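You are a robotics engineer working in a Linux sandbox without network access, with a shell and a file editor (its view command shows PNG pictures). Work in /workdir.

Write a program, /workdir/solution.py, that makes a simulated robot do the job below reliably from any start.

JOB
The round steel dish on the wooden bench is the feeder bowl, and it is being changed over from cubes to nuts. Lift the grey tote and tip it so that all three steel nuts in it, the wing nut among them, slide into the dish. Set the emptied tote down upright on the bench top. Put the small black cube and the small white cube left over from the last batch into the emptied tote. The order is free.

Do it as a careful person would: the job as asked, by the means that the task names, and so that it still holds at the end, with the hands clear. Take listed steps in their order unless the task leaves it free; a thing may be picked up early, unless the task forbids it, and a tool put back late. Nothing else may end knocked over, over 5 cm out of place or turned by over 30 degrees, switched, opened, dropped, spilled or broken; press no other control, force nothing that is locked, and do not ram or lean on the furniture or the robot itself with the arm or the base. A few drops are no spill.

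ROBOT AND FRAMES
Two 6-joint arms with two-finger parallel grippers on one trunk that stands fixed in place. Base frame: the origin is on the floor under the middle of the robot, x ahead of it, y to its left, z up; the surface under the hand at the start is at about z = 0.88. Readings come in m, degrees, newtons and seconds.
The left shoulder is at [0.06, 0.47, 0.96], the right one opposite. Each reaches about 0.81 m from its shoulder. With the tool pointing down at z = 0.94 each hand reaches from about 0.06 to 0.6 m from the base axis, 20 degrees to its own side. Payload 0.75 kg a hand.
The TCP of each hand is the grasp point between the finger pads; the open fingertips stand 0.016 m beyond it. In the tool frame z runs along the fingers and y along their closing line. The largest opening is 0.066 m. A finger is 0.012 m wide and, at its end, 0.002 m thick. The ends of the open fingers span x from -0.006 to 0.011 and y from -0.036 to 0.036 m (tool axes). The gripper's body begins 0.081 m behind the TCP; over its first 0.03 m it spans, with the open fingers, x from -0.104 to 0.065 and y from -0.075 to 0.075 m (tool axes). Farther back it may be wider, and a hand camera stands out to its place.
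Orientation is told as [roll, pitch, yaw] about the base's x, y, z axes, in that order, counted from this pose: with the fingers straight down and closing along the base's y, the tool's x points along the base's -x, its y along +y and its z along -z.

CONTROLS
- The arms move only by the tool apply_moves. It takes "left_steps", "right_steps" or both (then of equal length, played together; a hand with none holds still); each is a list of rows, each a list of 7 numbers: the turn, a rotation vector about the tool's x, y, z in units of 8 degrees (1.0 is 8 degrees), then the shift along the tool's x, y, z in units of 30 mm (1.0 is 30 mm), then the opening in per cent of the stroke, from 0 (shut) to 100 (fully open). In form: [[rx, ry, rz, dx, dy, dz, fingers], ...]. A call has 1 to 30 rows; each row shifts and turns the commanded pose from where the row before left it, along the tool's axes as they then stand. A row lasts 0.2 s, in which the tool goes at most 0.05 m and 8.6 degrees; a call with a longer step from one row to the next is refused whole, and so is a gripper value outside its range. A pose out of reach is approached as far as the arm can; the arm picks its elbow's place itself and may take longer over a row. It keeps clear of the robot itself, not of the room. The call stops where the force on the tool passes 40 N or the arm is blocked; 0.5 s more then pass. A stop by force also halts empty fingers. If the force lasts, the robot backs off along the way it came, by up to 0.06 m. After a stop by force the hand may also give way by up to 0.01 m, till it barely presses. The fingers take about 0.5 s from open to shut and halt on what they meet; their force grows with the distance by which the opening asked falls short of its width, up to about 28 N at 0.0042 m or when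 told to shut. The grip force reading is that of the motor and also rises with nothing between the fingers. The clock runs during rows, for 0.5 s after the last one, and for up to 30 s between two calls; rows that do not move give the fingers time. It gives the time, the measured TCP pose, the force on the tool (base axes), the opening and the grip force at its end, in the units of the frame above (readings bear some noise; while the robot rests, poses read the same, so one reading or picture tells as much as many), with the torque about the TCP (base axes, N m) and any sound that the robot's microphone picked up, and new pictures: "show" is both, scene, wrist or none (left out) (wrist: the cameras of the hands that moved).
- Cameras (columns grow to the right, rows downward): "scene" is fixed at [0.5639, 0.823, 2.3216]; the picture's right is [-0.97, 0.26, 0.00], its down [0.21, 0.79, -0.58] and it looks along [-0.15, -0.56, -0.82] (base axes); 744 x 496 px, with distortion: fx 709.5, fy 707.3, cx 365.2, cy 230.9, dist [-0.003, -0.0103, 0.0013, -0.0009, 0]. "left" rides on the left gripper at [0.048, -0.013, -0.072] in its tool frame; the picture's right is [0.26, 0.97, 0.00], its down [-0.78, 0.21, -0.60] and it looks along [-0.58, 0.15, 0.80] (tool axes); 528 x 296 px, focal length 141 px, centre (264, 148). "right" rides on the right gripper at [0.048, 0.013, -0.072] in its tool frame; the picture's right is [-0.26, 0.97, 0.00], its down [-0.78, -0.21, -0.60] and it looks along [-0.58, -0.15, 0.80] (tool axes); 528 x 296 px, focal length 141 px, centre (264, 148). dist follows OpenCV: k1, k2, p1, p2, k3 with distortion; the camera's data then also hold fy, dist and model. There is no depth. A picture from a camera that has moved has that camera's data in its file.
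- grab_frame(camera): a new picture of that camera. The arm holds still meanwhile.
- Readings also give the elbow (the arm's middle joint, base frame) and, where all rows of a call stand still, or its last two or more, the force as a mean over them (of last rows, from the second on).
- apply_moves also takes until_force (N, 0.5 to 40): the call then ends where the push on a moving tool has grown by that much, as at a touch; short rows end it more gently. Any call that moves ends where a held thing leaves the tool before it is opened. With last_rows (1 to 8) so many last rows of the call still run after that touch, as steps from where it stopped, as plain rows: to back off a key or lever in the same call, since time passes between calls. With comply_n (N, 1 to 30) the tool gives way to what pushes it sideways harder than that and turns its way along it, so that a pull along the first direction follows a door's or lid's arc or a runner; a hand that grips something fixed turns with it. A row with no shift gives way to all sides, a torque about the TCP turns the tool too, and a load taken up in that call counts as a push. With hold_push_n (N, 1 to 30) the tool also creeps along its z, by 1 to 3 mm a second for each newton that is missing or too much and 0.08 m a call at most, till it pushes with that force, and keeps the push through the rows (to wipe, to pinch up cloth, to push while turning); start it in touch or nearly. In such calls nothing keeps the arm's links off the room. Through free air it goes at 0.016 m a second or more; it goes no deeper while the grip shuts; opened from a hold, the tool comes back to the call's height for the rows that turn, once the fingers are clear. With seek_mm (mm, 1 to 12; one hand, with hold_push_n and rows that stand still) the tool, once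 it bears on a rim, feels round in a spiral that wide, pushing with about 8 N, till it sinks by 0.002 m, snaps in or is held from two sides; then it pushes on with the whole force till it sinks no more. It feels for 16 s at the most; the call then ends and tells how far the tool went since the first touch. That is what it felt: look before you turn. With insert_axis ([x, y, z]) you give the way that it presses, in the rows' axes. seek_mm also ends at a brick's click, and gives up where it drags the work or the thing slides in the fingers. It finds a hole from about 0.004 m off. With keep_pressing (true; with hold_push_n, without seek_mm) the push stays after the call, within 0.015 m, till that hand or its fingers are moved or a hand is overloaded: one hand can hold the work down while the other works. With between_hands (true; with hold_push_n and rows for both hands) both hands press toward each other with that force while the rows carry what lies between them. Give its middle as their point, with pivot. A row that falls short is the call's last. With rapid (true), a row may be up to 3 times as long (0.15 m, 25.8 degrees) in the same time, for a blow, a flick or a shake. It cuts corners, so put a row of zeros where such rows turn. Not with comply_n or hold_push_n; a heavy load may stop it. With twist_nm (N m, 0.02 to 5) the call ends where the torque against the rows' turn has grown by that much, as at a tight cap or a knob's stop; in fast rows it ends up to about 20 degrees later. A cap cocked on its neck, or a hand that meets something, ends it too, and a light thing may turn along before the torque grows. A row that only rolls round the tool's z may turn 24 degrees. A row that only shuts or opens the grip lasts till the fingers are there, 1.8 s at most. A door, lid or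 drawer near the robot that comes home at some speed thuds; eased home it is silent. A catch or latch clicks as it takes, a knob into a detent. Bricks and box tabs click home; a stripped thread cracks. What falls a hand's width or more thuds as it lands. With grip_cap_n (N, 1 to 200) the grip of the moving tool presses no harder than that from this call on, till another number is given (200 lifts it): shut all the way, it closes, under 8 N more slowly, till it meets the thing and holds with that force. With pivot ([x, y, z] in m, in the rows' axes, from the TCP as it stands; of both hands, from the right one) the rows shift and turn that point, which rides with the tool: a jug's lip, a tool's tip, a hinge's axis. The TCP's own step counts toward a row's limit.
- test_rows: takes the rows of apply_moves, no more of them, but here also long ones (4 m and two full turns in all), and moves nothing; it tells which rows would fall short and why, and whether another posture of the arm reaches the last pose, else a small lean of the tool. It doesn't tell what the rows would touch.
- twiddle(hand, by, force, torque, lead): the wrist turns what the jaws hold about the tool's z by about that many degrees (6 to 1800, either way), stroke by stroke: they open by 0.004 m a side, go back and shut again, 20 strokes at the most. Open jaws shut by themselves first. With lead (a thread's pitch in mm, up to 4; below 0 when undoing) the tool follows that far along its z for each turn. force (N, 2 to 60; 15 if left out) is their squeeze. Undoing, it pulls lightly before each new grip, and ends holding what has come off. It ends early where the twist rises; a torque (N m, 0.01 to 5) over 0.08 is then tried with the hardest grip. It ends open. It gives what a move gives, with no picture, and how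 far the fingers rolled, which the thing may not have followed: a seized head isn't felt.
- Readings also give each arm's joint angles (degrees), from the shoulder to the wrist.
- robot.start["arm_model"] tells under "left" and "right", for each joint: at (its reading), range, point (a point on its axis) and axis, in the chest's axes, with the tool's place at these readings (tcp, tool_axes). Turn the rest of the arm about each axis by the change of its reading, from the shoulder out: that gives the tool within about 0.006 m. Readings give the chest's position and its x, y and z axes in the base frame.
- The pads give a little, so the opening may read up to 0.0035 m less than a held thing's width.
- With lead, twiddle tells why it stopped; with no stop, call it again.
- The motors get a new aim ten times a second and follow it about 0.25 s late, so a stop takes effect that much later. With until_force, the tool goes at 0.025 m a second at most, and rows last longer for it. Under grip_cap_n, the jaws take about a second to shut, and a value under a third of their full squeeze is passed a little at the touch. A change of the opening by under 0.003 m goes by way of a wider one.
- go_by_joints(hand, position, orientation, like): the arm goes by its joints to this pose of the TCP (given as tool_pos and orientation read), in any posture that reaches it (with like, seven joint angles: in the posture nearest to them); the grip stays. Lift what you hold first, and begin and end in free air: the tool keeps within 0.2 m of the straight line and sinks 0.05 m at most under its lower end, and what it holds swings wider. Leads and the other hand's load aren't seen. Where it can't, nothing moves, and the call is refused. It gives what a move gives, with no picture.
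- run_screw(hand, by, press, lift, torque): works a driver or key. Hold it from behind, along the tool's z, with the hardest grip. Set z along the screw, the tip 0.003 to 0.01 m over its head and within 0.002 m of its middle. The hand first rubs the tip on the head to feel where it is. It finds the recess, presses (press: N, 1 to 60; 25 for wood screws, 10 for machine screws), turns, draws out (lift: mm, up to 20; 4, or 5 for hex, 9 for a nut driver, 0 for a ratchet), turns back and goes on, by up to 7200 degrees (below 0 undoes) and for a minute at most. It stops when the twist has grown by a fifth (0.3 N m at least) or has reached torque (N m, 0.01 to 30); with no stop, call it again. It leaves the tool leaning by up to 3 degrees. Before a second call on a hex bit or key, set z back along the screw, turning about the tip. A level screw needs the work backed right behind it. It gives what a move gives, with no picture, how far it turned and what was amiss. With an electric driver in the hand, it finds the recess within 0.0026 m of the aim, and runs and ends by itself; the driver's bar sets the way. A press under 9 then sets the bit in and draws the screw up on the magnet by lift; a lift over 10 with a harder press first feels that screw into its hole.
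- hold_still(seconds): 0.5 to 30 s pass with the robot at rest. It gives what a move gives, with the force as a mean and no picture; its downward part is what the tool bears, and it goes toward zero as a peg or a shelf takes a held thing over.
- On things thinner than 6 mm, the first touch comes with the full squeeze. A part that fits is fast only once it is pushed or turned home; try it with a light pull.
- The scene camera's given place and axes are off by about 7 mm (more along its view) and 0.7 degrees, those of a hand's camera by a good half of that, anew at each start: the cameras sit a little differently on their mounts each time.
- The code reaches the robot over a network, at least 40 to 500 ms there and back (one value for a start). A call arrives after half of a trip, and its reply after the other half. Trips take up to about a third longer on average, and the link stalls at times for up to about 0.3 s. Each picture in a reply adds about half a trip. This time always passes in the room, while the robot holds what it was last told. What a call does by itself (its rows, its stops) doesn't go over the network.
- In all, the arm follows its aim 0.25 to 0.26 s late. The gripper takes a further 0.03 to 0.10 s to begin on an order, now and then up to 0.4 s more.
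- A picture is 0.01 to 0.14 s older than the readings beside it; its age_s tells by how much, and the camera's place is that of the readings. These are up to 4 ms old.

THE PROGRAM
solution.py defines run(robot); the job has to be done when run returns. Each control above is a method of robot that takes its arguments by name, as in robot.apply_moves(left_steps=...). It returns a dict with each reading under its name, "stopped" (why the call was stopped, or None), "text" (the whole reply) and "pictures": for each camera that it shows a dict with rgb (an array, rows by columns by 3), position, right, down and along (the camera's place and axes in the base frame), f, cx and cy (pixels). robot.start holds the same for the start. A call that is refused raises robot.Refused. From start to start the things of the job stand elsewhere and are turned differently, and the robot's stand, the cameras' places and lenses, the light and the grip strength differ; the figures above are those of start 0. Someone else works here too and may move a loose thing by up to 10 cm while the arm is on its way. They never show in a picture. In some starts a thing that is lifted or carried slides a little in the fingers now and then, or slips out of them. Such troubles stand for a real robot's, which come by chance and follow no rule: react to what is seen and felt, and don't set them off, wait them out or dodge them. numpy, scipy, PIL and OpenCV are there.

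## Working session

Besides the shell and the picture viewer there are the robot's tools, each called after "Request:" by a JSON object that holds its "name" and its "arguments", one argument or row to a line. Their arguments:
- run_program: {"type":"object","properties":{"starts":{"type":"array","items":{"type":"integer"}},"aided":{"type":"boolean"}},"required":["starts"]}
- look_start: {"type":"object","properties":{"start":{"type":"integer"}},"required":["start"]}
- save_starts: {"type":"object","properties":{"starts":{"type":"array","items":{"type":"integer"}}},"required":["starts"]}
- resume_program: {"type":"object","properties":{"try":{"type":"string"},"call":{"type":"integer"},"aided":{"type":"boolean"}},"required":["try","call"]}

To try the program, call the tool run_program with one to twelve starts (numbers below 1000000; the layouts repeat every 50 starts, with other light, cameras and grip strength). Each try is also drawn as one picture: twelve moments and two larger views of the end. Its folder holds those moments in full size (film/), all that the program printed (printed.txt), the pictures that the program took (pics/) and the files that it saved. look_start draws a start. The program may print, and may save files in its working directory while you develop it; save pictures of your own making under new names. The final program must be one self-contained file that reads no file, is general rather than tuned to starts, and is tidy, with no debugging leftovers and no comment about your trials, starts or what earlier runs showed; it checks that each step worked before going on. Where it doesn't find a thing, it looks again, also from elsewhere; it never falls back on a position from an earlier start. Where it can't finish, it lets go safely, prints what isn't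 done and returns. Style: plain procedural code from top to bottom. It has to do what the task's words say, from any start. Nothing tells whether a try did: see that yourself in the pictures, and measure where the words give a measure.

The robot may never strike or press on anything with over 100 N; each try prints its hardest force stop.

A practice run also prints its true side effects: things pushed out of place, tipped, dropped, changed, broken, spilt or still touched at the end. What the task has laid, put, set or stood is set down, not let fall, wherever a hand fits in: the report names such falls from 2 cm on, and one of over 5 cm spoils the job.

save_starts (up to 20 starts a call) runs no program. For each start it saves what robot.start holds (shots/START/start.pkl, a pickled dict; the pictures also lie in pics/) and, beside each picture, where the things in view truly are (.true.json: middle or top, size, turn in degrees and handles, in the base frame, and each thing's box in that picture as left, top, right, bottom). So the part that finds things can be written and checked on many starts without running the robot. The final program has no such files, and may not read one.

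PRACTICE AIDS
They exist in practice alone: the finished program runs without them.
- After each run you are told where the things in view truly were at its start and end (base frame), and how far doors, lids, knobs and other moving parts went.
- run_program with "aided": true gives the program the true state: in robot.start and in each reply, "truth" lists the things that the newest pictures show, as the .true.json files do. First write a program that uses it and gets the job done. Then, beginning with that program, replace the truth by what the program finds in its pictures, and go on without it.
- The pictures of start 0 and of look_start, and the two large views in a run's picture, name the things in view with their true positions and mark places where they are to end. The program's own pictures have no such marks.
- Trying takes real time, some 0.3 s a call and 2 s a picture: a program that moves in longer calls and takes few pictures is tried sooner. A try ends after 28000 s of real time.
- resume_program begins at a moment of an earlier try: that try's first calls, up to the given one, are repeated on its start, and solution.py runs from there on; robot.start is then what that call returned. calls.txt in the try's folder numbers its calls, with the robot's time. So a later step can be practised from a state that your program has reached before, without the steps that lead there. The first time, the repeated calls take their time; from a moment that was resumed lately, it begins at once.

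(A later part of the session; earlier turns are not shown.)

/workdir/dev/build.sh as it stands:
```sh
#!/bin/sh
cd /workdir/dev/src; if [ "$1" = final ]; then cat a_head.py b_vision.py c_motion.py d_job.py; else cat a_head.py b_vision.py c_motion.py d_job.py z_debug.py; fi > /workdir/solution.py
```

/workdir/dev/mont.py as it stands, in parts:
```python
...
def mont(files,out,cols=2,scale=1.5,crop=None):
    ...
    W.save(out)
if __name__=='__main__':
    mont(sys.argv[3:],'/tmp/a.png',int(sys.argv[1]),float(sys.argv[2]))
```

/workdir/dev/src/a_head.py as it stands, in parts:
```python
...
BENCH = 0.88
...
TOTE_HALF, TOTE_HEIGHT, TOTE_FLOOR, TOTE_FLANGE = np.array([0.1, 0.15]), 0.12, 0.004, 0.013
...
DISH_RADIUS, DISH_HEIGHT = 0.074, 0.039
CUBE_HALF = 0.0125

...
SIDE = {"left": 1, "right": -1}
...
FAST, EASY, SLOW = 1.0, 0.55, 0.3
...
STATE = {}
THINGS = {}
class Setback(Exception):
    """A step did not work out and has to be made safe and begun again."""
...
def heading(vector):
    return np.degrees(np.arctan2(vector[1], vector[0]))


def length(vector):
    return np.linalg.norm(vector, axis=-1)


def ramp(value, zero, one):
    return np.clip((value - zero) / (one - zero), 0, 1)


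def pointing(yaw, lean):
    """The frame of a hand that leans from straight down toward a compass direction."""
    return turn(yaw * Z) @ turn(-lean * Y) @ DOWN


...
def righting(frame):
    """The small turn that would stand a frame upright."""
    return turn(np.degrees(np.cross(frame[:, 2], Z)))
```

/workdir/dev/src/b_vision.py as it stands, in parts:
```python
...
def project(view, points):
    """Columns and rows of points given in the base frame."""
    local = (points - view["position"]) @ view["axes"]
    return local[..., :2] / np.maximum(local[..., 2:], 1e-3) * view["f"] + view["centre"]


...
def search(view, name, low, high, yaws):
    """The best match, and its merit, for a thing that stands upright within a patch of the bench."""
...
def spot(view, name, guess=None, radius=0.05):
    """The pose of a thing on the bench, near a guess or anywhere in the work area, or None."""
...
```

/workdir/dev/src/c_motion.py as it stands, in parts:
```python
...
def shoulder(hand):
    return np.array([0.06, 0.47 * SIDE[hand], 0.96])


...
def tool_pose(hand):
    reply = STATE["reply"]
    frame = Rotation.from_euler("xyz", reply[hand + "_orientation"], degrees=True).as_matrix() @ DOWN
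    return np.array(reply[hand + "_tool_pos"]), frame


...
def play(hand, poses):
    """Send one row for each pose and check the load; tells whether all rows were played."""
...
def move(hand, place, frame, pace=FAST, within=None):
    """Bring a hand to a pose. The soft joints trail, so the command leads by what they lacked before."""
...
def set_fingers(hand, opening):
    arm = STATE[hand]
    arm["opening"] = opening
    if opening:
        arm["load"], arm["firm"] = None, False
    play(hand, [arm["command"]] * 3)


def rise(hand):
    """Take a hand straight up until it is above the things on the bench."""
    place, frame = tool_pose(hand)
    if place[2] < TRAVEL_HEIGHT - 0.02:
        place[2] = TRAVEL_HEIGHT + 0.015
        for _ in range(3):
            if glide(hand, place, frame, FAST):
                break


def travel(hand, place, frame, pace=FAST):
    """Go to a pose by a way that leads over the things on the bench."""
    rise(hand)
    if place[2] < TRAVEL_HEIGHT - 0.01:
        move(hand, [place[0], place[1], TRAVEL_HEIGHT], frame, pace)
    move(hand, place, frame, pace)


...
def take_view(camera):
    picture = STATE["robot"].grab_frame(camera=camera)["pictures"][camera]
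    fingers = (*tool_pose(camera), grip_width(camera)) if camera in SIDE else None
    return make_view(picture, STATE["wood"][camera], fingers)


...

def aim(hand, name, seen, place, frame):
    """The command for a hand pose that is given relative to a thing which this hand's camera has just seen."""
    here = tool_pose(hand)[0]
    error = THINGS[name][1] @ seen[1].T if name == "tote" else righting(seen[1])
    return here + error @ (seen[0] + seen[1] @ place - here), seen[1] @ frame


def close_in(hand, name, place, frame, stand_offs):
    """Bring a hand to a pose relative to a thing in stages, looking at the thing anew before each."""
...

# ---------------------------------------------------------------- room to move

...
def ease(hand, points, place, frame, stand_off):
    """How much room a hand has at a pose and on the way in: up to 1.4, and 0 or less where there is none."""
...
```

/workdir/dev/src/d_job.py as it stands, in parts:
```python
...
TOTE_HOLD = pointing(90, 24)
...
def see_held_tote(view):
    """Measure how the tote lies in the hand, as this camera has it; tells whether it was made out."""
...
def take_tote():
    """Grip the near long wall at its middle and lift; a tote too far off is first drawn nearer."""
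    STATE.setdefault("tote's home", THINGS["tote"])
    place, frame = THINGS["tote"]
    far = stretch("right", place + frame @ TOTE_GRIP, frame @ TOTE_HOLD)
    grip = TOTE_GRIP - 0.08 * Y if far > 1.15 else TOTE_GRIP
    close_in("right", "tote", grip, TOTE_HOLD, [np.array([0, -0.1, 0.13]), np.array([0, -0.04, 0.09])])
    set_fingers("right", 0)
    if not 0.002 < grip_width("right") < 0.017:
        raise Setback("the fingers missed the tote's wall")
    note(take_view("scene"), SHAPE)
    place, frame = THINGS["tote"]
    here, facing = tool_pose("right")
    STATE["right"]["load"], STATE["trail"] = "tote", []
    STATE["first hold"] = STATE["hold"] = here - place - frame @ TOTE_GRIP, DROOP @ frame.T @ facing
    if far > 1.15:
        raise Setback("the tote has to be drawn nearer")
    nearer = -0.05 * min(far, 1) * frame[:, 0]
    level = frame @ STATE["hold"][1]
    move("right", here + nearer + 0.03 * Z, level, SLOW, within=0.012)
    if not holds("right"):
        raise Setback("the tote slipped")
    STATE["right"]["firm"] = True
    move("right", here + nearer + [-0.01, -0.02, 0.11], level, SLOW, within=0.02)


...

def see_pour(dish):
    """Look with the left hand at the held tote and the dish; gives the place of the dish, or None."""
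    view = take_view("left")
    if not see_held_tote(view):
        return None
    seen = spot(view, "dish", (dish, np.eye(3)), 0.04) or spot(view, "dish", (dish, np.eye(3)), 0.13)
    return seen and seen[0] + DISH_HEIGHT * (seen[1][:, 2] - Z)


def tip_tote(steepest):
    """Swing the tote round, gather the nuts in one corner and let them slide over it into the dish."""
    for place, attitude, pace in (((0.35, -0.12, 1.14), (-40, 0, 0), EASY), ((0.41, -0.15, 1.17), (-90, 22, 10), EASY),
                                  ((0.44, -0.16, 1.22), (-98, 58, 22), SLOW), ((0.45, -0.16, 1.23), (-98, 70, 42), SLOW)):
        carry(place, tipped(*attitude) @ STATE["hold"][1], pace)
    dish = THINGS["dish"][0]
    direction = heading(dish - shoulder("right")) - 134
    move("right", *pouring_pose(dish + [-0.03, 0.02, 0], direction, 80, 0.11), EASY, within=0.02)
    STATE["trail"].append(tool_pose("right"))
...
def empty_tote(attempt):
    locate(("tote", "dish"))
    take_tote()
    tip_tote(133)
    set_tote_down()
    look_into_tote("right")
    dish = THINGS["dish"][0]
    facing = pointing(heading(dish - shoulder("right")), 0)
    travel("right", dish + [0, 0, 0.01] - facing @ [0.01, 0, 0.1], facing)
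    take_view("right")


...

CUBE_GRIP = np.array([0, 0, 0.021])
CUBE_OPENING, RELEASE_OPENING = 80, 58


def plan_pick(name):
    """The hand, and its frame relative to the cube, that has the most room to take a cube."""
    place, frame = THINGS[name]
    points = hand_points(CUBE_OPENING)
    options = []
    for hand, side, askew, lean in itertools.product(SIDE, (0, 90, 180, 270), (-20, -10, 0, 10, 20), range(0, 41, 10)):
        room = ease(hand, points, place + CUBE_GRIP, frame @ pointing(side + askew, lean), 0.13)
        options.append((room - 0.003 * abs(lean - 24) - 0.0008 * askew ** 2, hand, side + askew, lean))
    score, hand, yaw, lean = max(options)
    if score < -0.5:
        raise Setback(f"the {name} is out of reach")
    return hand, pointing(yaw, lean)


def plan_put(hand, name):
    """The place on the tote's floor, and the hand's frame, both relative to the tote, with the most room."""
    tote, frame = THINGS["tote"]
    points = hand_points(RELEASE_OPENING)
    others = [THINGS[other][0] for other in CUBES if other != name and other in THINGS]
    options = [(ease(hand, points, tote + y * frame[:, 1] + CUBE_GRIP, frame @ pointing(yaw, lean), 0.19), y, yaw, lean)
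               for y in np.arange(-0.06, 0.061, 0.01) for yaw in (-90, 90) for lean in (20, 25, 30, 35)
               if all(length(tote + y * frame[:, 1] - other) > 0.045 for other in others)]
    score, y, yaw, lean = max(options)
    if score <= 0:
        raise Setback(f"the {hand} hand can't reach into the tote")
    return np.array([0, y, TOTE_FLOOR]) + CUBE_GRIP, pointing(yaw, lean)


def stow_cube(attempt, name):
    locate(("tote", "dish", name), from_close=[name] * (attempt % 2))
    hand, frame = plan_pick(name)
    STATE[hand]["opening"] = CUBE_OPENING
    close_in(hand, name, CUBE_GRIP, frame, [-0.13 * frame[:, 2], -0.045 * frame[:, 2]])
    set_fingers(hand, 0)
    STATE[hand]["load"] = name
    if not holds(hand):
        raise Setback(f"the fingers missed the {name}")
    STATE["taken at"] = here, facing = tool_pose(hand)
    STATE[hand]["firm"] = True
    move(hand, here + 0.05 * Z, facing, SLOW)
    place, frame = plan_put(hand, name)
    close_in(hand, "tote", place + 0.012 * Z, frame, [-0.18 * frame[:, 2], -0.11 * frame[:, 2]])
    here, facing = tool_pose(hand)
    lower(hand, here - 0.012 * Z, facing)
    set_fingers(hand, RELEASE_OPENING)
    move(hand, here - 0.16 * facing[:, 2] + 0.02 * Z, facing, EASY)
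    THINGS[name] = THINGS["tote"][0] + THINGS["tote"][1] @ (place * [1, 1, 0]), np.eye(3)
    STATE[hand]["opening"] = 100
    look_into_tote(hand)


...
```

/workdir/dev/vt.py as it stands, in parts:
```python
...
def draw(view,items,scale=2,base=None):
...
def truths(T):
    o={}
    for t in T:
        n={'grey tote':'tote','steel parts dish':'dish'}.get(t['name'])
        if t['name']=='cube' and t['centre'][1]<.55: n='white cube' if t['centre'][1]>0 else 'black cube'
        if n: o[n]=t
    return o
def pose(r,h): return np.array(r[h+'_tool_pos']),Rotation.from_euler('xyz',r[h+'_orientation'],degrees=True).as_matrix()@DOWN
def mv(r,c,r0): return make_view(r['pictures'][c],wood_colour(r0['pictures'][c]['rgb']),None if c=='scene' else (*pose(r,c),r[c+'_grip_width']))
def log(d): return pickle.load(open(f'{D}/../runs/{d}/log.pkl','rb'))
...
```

```bash
cd /workdir/dev; cat > pv.py <<'E'
from vt import *
def views(d,cam=None,key=''):
    L=log(d);r0=L[0][1]
    for i,(w,r) in enumerate(L[1:]):
        for c in r.get('pictures',{}):
            if (cam is None or c in cam) and key in w: yield w,r,c,r0
def label(im,t): im=im.copy();cv2.putText(im,t,(4,14),0,.5,(255,255,0),1);return im
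if __name__=='__main__':
    d,cam,key,a,b,cols,sc=sys.argv[1:8]
    ims=[label(r['pictures'][c]['rgb'],f"{r['t']:.0f} {c}") for w,r,c,r0 in views(d,cam,key.replace('-','')) if float(a)<=r['t']<=float(b)]
    print(len(ims));mont(ims,int(cols),float(sc))
E
cat mont.py; python3 -c "
import json;print([t for t in json.load(open('/workdir/shots/1/pics/000_scene.true.json'))['things'] if t['name'] in('cube','steel parts dish','nut','wing nut')])"; python3 pv.py 009_start1 left,right - 160 275 3 1
```

```text
import sys,glob
from PIL import Image,ImageDraw
def mont(files,out,cols=2,scale=1.5,crop=None):
    ims=[Image.open(f).convert('RGB') if isinstance(f,str) else Image.fromarray(f) for f in files]
    if crop: ims=[i.crop(crop) for i in ims]
    ims=[i.resize((int(i.width*scale),int(i.height*scale)),Image.BICUBIC) for i in ims]
    w=max(i.width for i in ims);h=max(i.height for i in ims)
    W=Image.new('RGB',(w*cols,h*((len(ims)+cols-1)//cols)))
    for k,i in enumerate(ims):
        if isinstance(files[k],str): ImageDraw.Draw(i).text((2,2),'/'.join(files[k].split('/')[-3:]),fill=(255,255,0))
        W.paste(i,(w*(k%cols),h*(k//cols)))
    W.save(out)
if __name__=='__main__':
    mont(sys.argv[3:],'/tmp/a.png',int(sys.argv[1]),float(sys.argv[2]))
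[{'name': 'steel parts dish', 'centre': [0.496, -0.293, 0.901], 'size': [0.15, 0.146, 0.042], 'yaw': 79.0, 'tilt': 0, 'foot_top_z': [0.88, 0.922], 'box': [209, 169, 285, 233]}, {'name': 'nut', 'centre': [0.42, 0.0, 0.888], 'size': [0.019, 0.016, 0.008], 'yaw': -90.0, 'tilt': 0, 'foot_top_z': [0.884, 0.892], 'box': [309, 319, 320, 331]}, {'name': 'wing nut', 'centre': [0.45, -0.025, 0.894], 'size': [0.038, 0.012, 0.019], 'yaw': -90.0, 'tilt': 0, 'foot_top_z': [0.884, 0.903], 'box': [292, 304, 301, 323]}, {'name': 'nut', 'centre': [0.42, -0.05, 0.888], 'size': [0.019, 0.016, 0.008], 'yaw': -90.0, 'tilt': 0, 'foot_top_z': [0.884, 0.892], 'box': [304, 296, 314, 306]}, {'name': 'cube', 'centre': [0.296, -0.273, 0.892], 'size': [0.025, 0.025, 0.025], 'yaw': -173.0, 'tilt': 0, 'foot_top_z': [0.88, 0.905], 'box': [339, 187, 355, 206]}, {'name': 'cube', 'centre': [0.403, 0.182, 0.892], 'size': [0.025, 0.025, 0.025], 'yaw': -97.0, 'tilt': 0, 'foot_top_z': [0.88, 0.905], 'box': [338, 405, 354, 425]}, {'name': 'cube', 'centre': [0.226, 0.746, 0.897], 'size': [0.025, 0.025, 0.025], 'yaw': -89.0, 'tilt': 0, 'foot_top_z': [0.885, 0.91]}, {'name': 'cube', 'centre': [0.226, 0.788, 0.897], 'size': [0.025, 0.025, 0.025], 'yaw': -91.0, 'tilt': 0, 'foot_top_z': [0.885, 0.91]}]
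14Traceback (most recent call last):
  File "/workdir/dev/pv.py", line 11, in <module>
    print(len(ims));mont(ims,int(cols),float(sc))
                    ~~~~^^^^^^^^^^^^^^^^^^^^^^^^^
  File "/workdir/dev/mont.py", line 8, in mont
    W=Image.new('RGB',(w*cols,h*((len(ims)+cols-1)//cols)))
    return im._new(core.fill(mode, size, color))
                   ~~~~~~~~~^^^^^^^^^^^^^^^^^^^
TypeError: 'float' object cannot be interpreted as an integer
```

View /tmp/a.png

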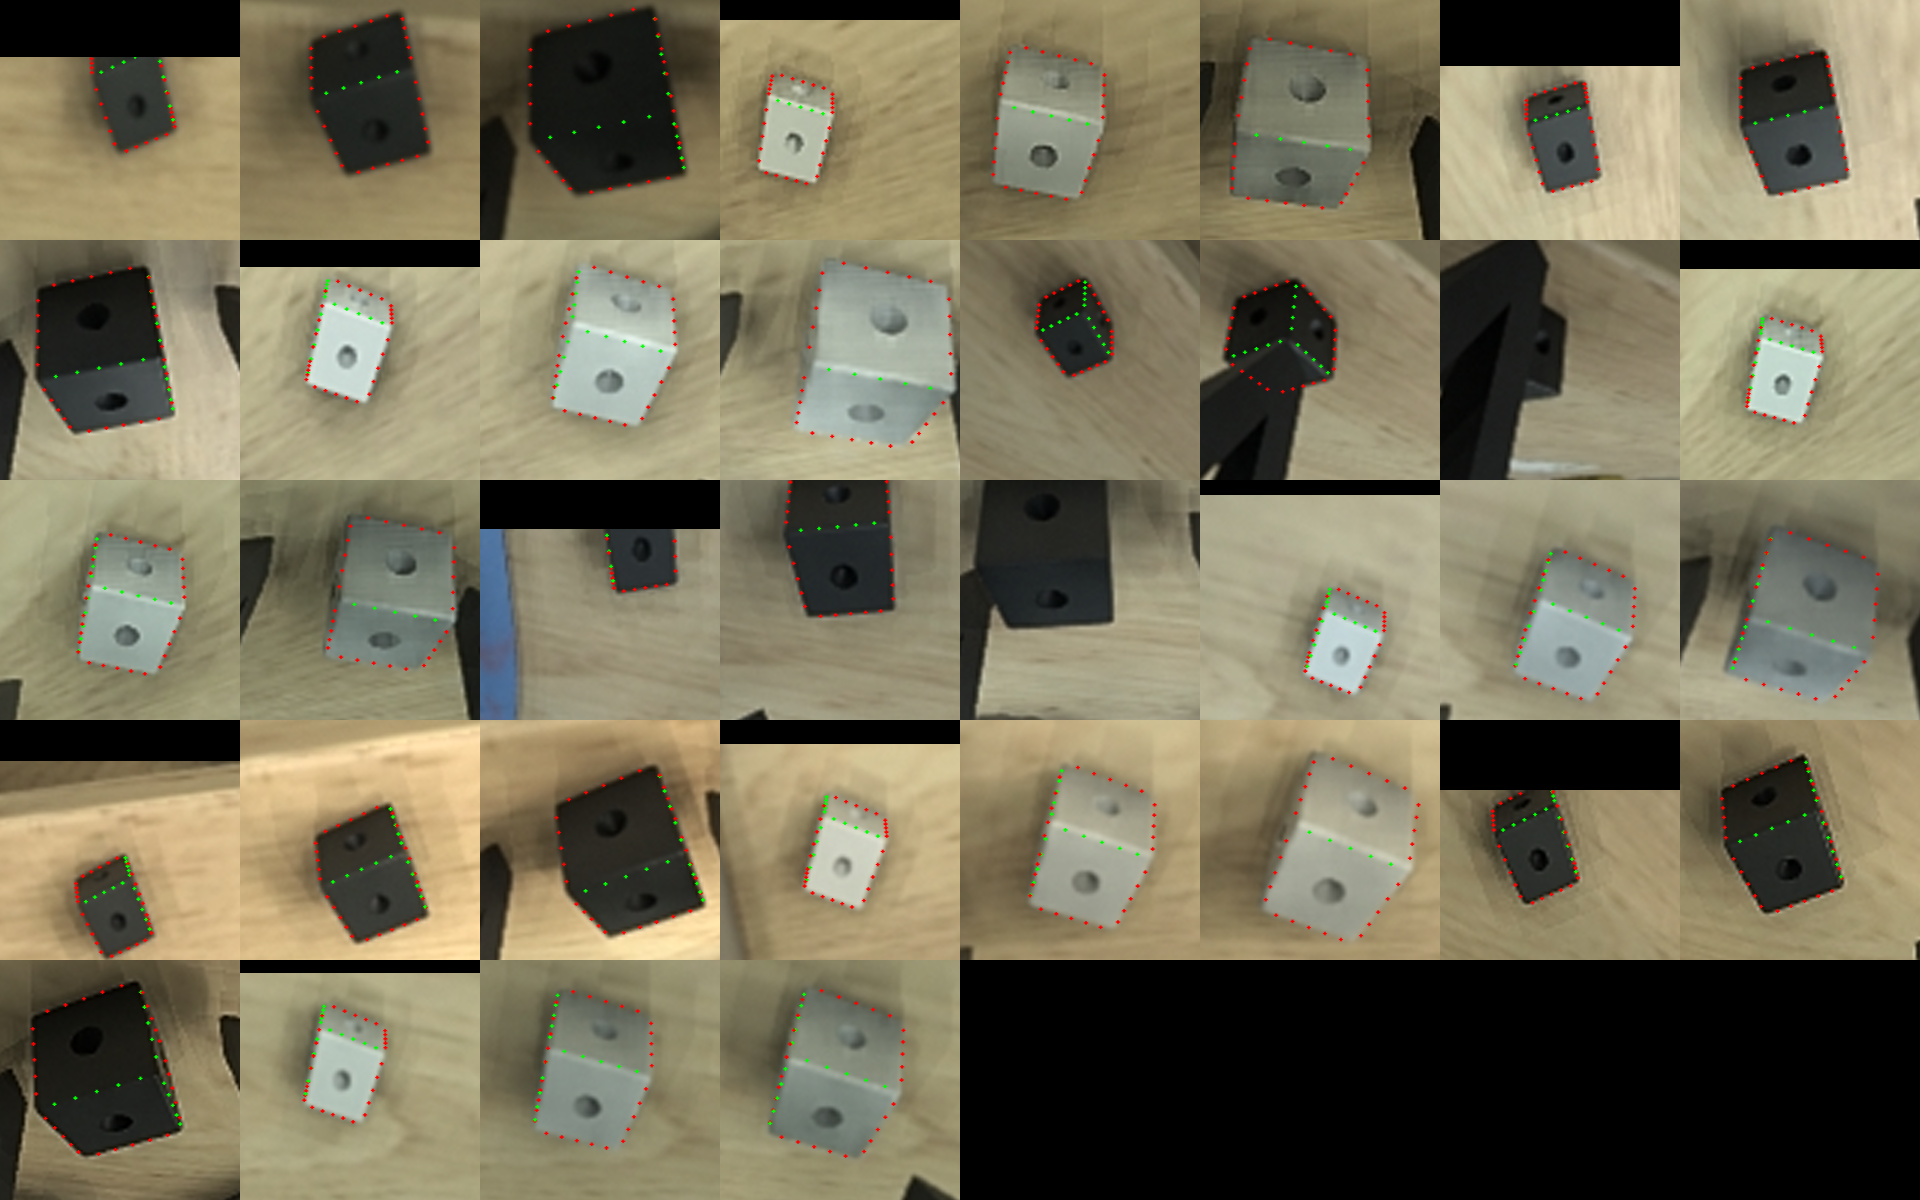

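```bash
cd /workdir/dev; sed -i "s|mont(ims,int(cols)|mont(ims,'/tmp/a.png',int(cols)|" pv.py; python3 pv.py 009_start1 left,right - 160 275 3 1
```

```text
14
```

View /tmp/a.png

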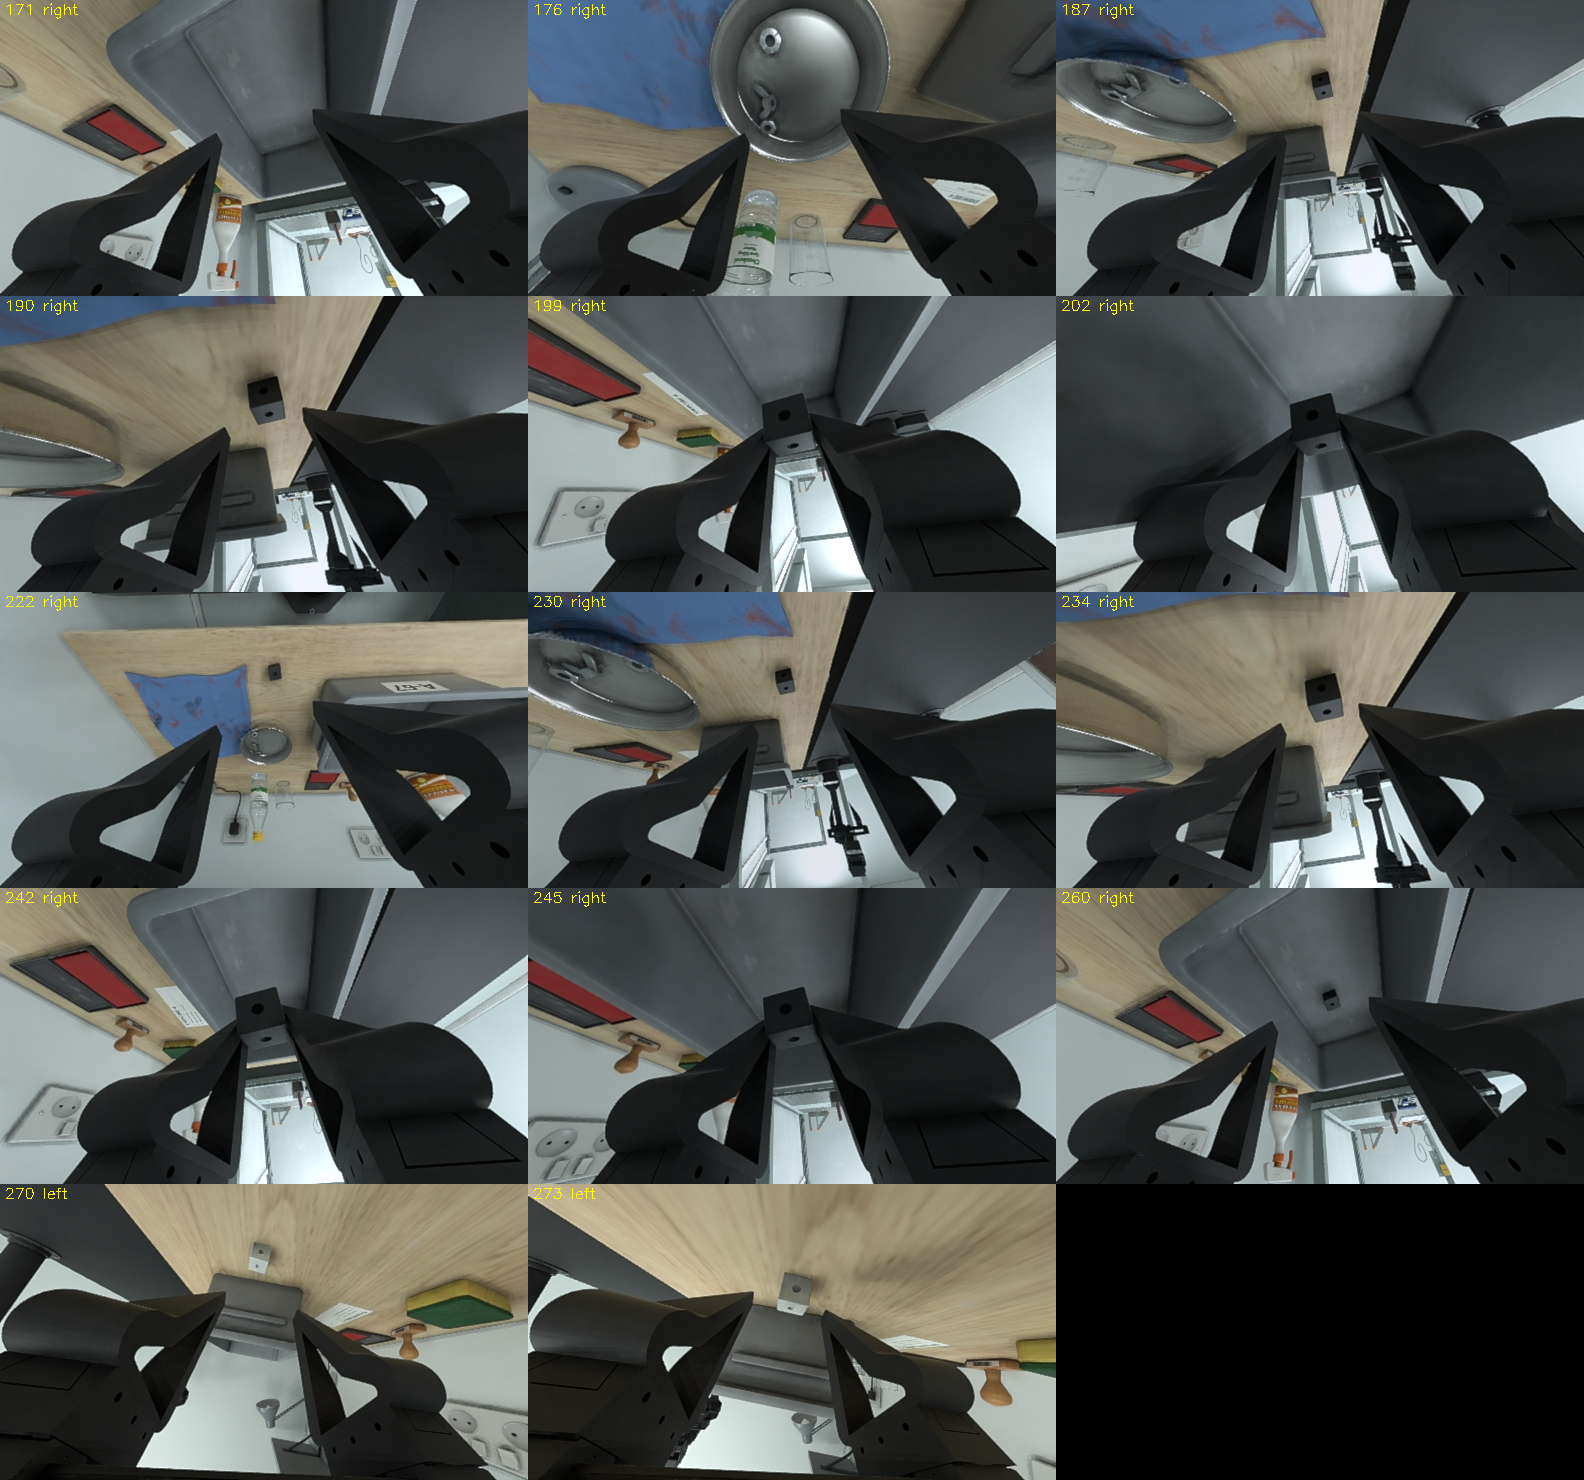

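```bash
cd /workdir/dev; cat > t11.py <<'E'
from pv import *
ims=[]
for d,ts in(('009_start47',(50,55,72,88,106)),('009_start0',(51,66,85)),('009_start7',(55,80)),('009_start1',(55,80))):
    V=list(views(d,'left','see_pour'))
    for t in ts:
        w,r,c,r0=min(V,key=lambda v:abs(v[1]['t']-t));v=mv(r,c,r0);T=truths(r0['truth'])['dish']['centre']
        g=np.r_[T[:2],BENCH];(p,F),m=search(v,'dish',g-.05,g+.05,[0])
        im=draw(v,[('dish',{'place':p,'frame':F})],4);u=np.int32(project(v,p+[0,0,.04])*4)
        ims.append(label(im[max(u[1]-150,0):u[1]+150,u[0]-240:u[0]+240][::-1,::-1],f"{d} {r['t']:.0f} {m:.2f} {np.int32((p-g)*1000)}"))
mont(ims,'/tmp/a.png',3,1)
E
python3 t11.py
```

```text
(no output)
```

View /tmp/a.png

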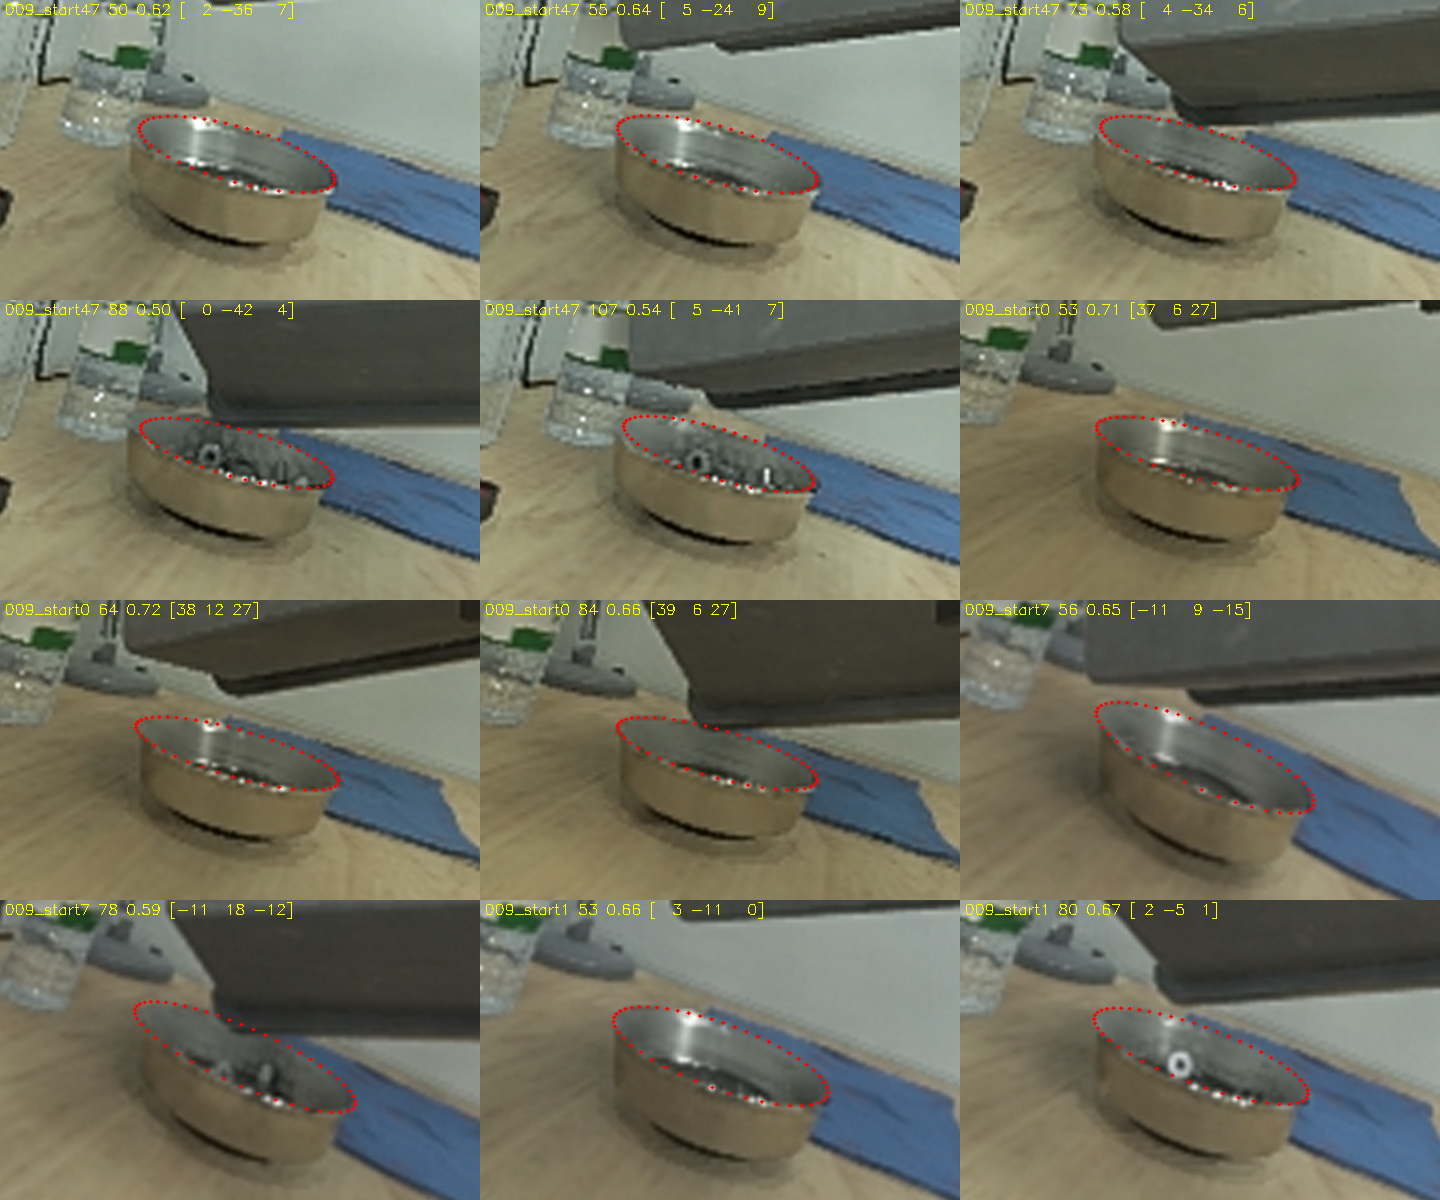

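```bash
cd /workdir/dev; python3 - <<'E'
p='src/c_motion.py';s=open(p).read()
old=s[s.index('def aim('):s.index('# ---------------------------------------------------------------- room to move')]
new='''def close_in(hand, name, stages, looks):
    """Lead a hand through poses that are given relative to a thing, looking at the thing from the first few."""
    place, frame = THINGS[name]
    layout = frame
    travel(hand, place + frame @ stages[0][0], frame @ stages[0][1])
    for stage, (offset, facing) in enumerate(stages[1:], 1):
        if stage <= looks:
            seen = spot(take_view(hand), name, (place, frame), 0.06 if stage == 1 else 0.025)
            if not seen:
                raise Setback(f"the {name} is not where it was")
            # The wrist is not quite turned as it reads, so directions are taken from the map and the level bench.
            here, frame = tool_pose(hand)[0], seen[1]
            layout = THINGS[name][1] if name == "tote" else righting(frame) @ frame
            place = here + layout @ frame.T @ (seen[0] - here)
        move(hand, place + layout @ offset, frame @ facing, EASY, within=0.004 if stage == len(stages) - 1 else 0.008)


'''
s=s.replace(old,new)
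s=s.replace('''    play(hand, [arm["command"]] * 3)
''','''    for _ in range(3):
        if play(hand, [arm["command"]] * 3):
            break
''')
open(p,'w').write(s)

p='src/a_head.py';s=open(p).read()
s=s.replace('CUBE_HALF = 0.0125','CUBE_HALF = 0.0121');open(p,'w').write(s)

p='src/d_job.py';s=open(p).read()
s=s.replace('''close_in("right", "tote", grip, TOTE_HOLD, [np.array([0, -0.1, 0.13]), np.array([0, -0.04, 0.09])])''','''close_in("right", "tote", [(grip + offset, TOTE_HOLD) for offset in ([0, -0.1, 0.13], [0, -0.04, 0.09], 0)], 2)''')
s=s.replace('''    close_in(hand, name, CUBE_GRIP, frame, [-0.13 * frame[:, 2], -0.045 * frame[:, 2]])''','''    close_in(hand, name, [(cube_grip(frame) - back * frame[:, 2], frame) for back in (0.13, 0.045, 0)], 2)''')
s=s.replace('''    close_in(hand, "tote", place + 0.012 * Z, frame, [-0.18 * frame[:, 2], -0.11 * frame[:, 2]])''','''    outlook = np.array([0, 0.16 * SIDE[hand], 0.2]), pointing(-90 * SIDE[hand], 8)
    close_in(hand, "tote", [outlook, (place - 0.16 * frame[:, 2], frame), (place + 0.012 * Z, frame)], 1)''')
s=s.replace('''CUBE_GRIP = np.array([0, 0, 0.021])
CUBE_OPENING, RELEASE_OPENING = 80, 58

''','''CUBE_OPENING, RELEASE_OPENING = 80, 58


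def cube_grip(frame):
    """The TCP's place on a cube, such that the fingers cross its middle and their tips stay off the bench."""
    return 0.0185 * Z - frame @ [0.0025, 0, 0.006]

''')
s=s.replace('''        room = ease(hand, points, place + CUBE_GRIP, frame @ pointing(side + askew, lean), 0.13)
''','''        facing = frame @ pointing(side + askew, lean)
        room = ease(hand, points, place + cube_grip(facing), facing, 0.13)
''')
old=s[s.index('    options = [(ease(hand, points, tote + y'):s.index('def stow_cube')]
new='''    options = []
    for y, lean in itertools.product(np.linspace(-0.06, 0.06, 13), (20, 25, 30, 35)):
        place, facing = tote + y * frame[:, 1], frame @ pointing(-90 * SIDE[hand], lean)
        if all(length(place - other) > 0.045 for other in others):
            options.append((ease(hand, points, place + cube_grip(facing), facing, 0.16), y, lean))
    score, y, lean = max(options)
    if score <= 0:
        raise Setback(f"the {hand} hand can't reach into the tote")
    facing = pointing(-90 * SIDE[hand], lean)
    return [0, y, TOTE_FLOOR] + cube_grip(facing), facing


'''
s=s.replace(old,new)
s=s.replace('''    facing = pointing(heading(dish - shoulder("right")), 0)
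    travel("right", dish + [0, 0, 0.01] - facing @ [0.01, 0, 0.1], facing)''','''    facing = pointing(heading(dish - shoulder("right")), 20)
    travel("right", dish + [0, 0, 0.01] - facing @ [0.0, 0, 0.12], facing)''')
old=s[s.index('def see_pour('):s.index('def tip_tote(')]
new='''def see_pour(dish):
    """Look with the left hand at the held tote and the dish; gives the place of the dish, or None."""
    view = take_view("left")
    if not see_held_tote(view):
        return None
    seen = spot(view, "dish", (dish, np.eye(3)), 0.04) or spot(view, "dish", (dish, np.eye(3)), 0.13)
    if not seen:
        return None
    # The picture gives the dish's direction well, but its distance only roughly; the map helps where they agree.
    ray = seen[0] + DISH_HEIGHT * seen[1][:, 2] - view["position"]
    mapped = THINGS["dish"][0] + STATE["first hold"][0] * [1, 1, 0] + DISH_HEIGHT * Z
    excess = length(ray) - length(mapped - view["position"])
    trust = 0.7 * ramp(abs(excess), 0.09, 0.05)
    return view["position"] + ray * (1 - trust * excess / length(ray)) - DISH_HEIGHT * Z


'''
s=s.replace(old,new)
open(p,'w').write(s)
E
./build.sh
```

```text
(no output)
```

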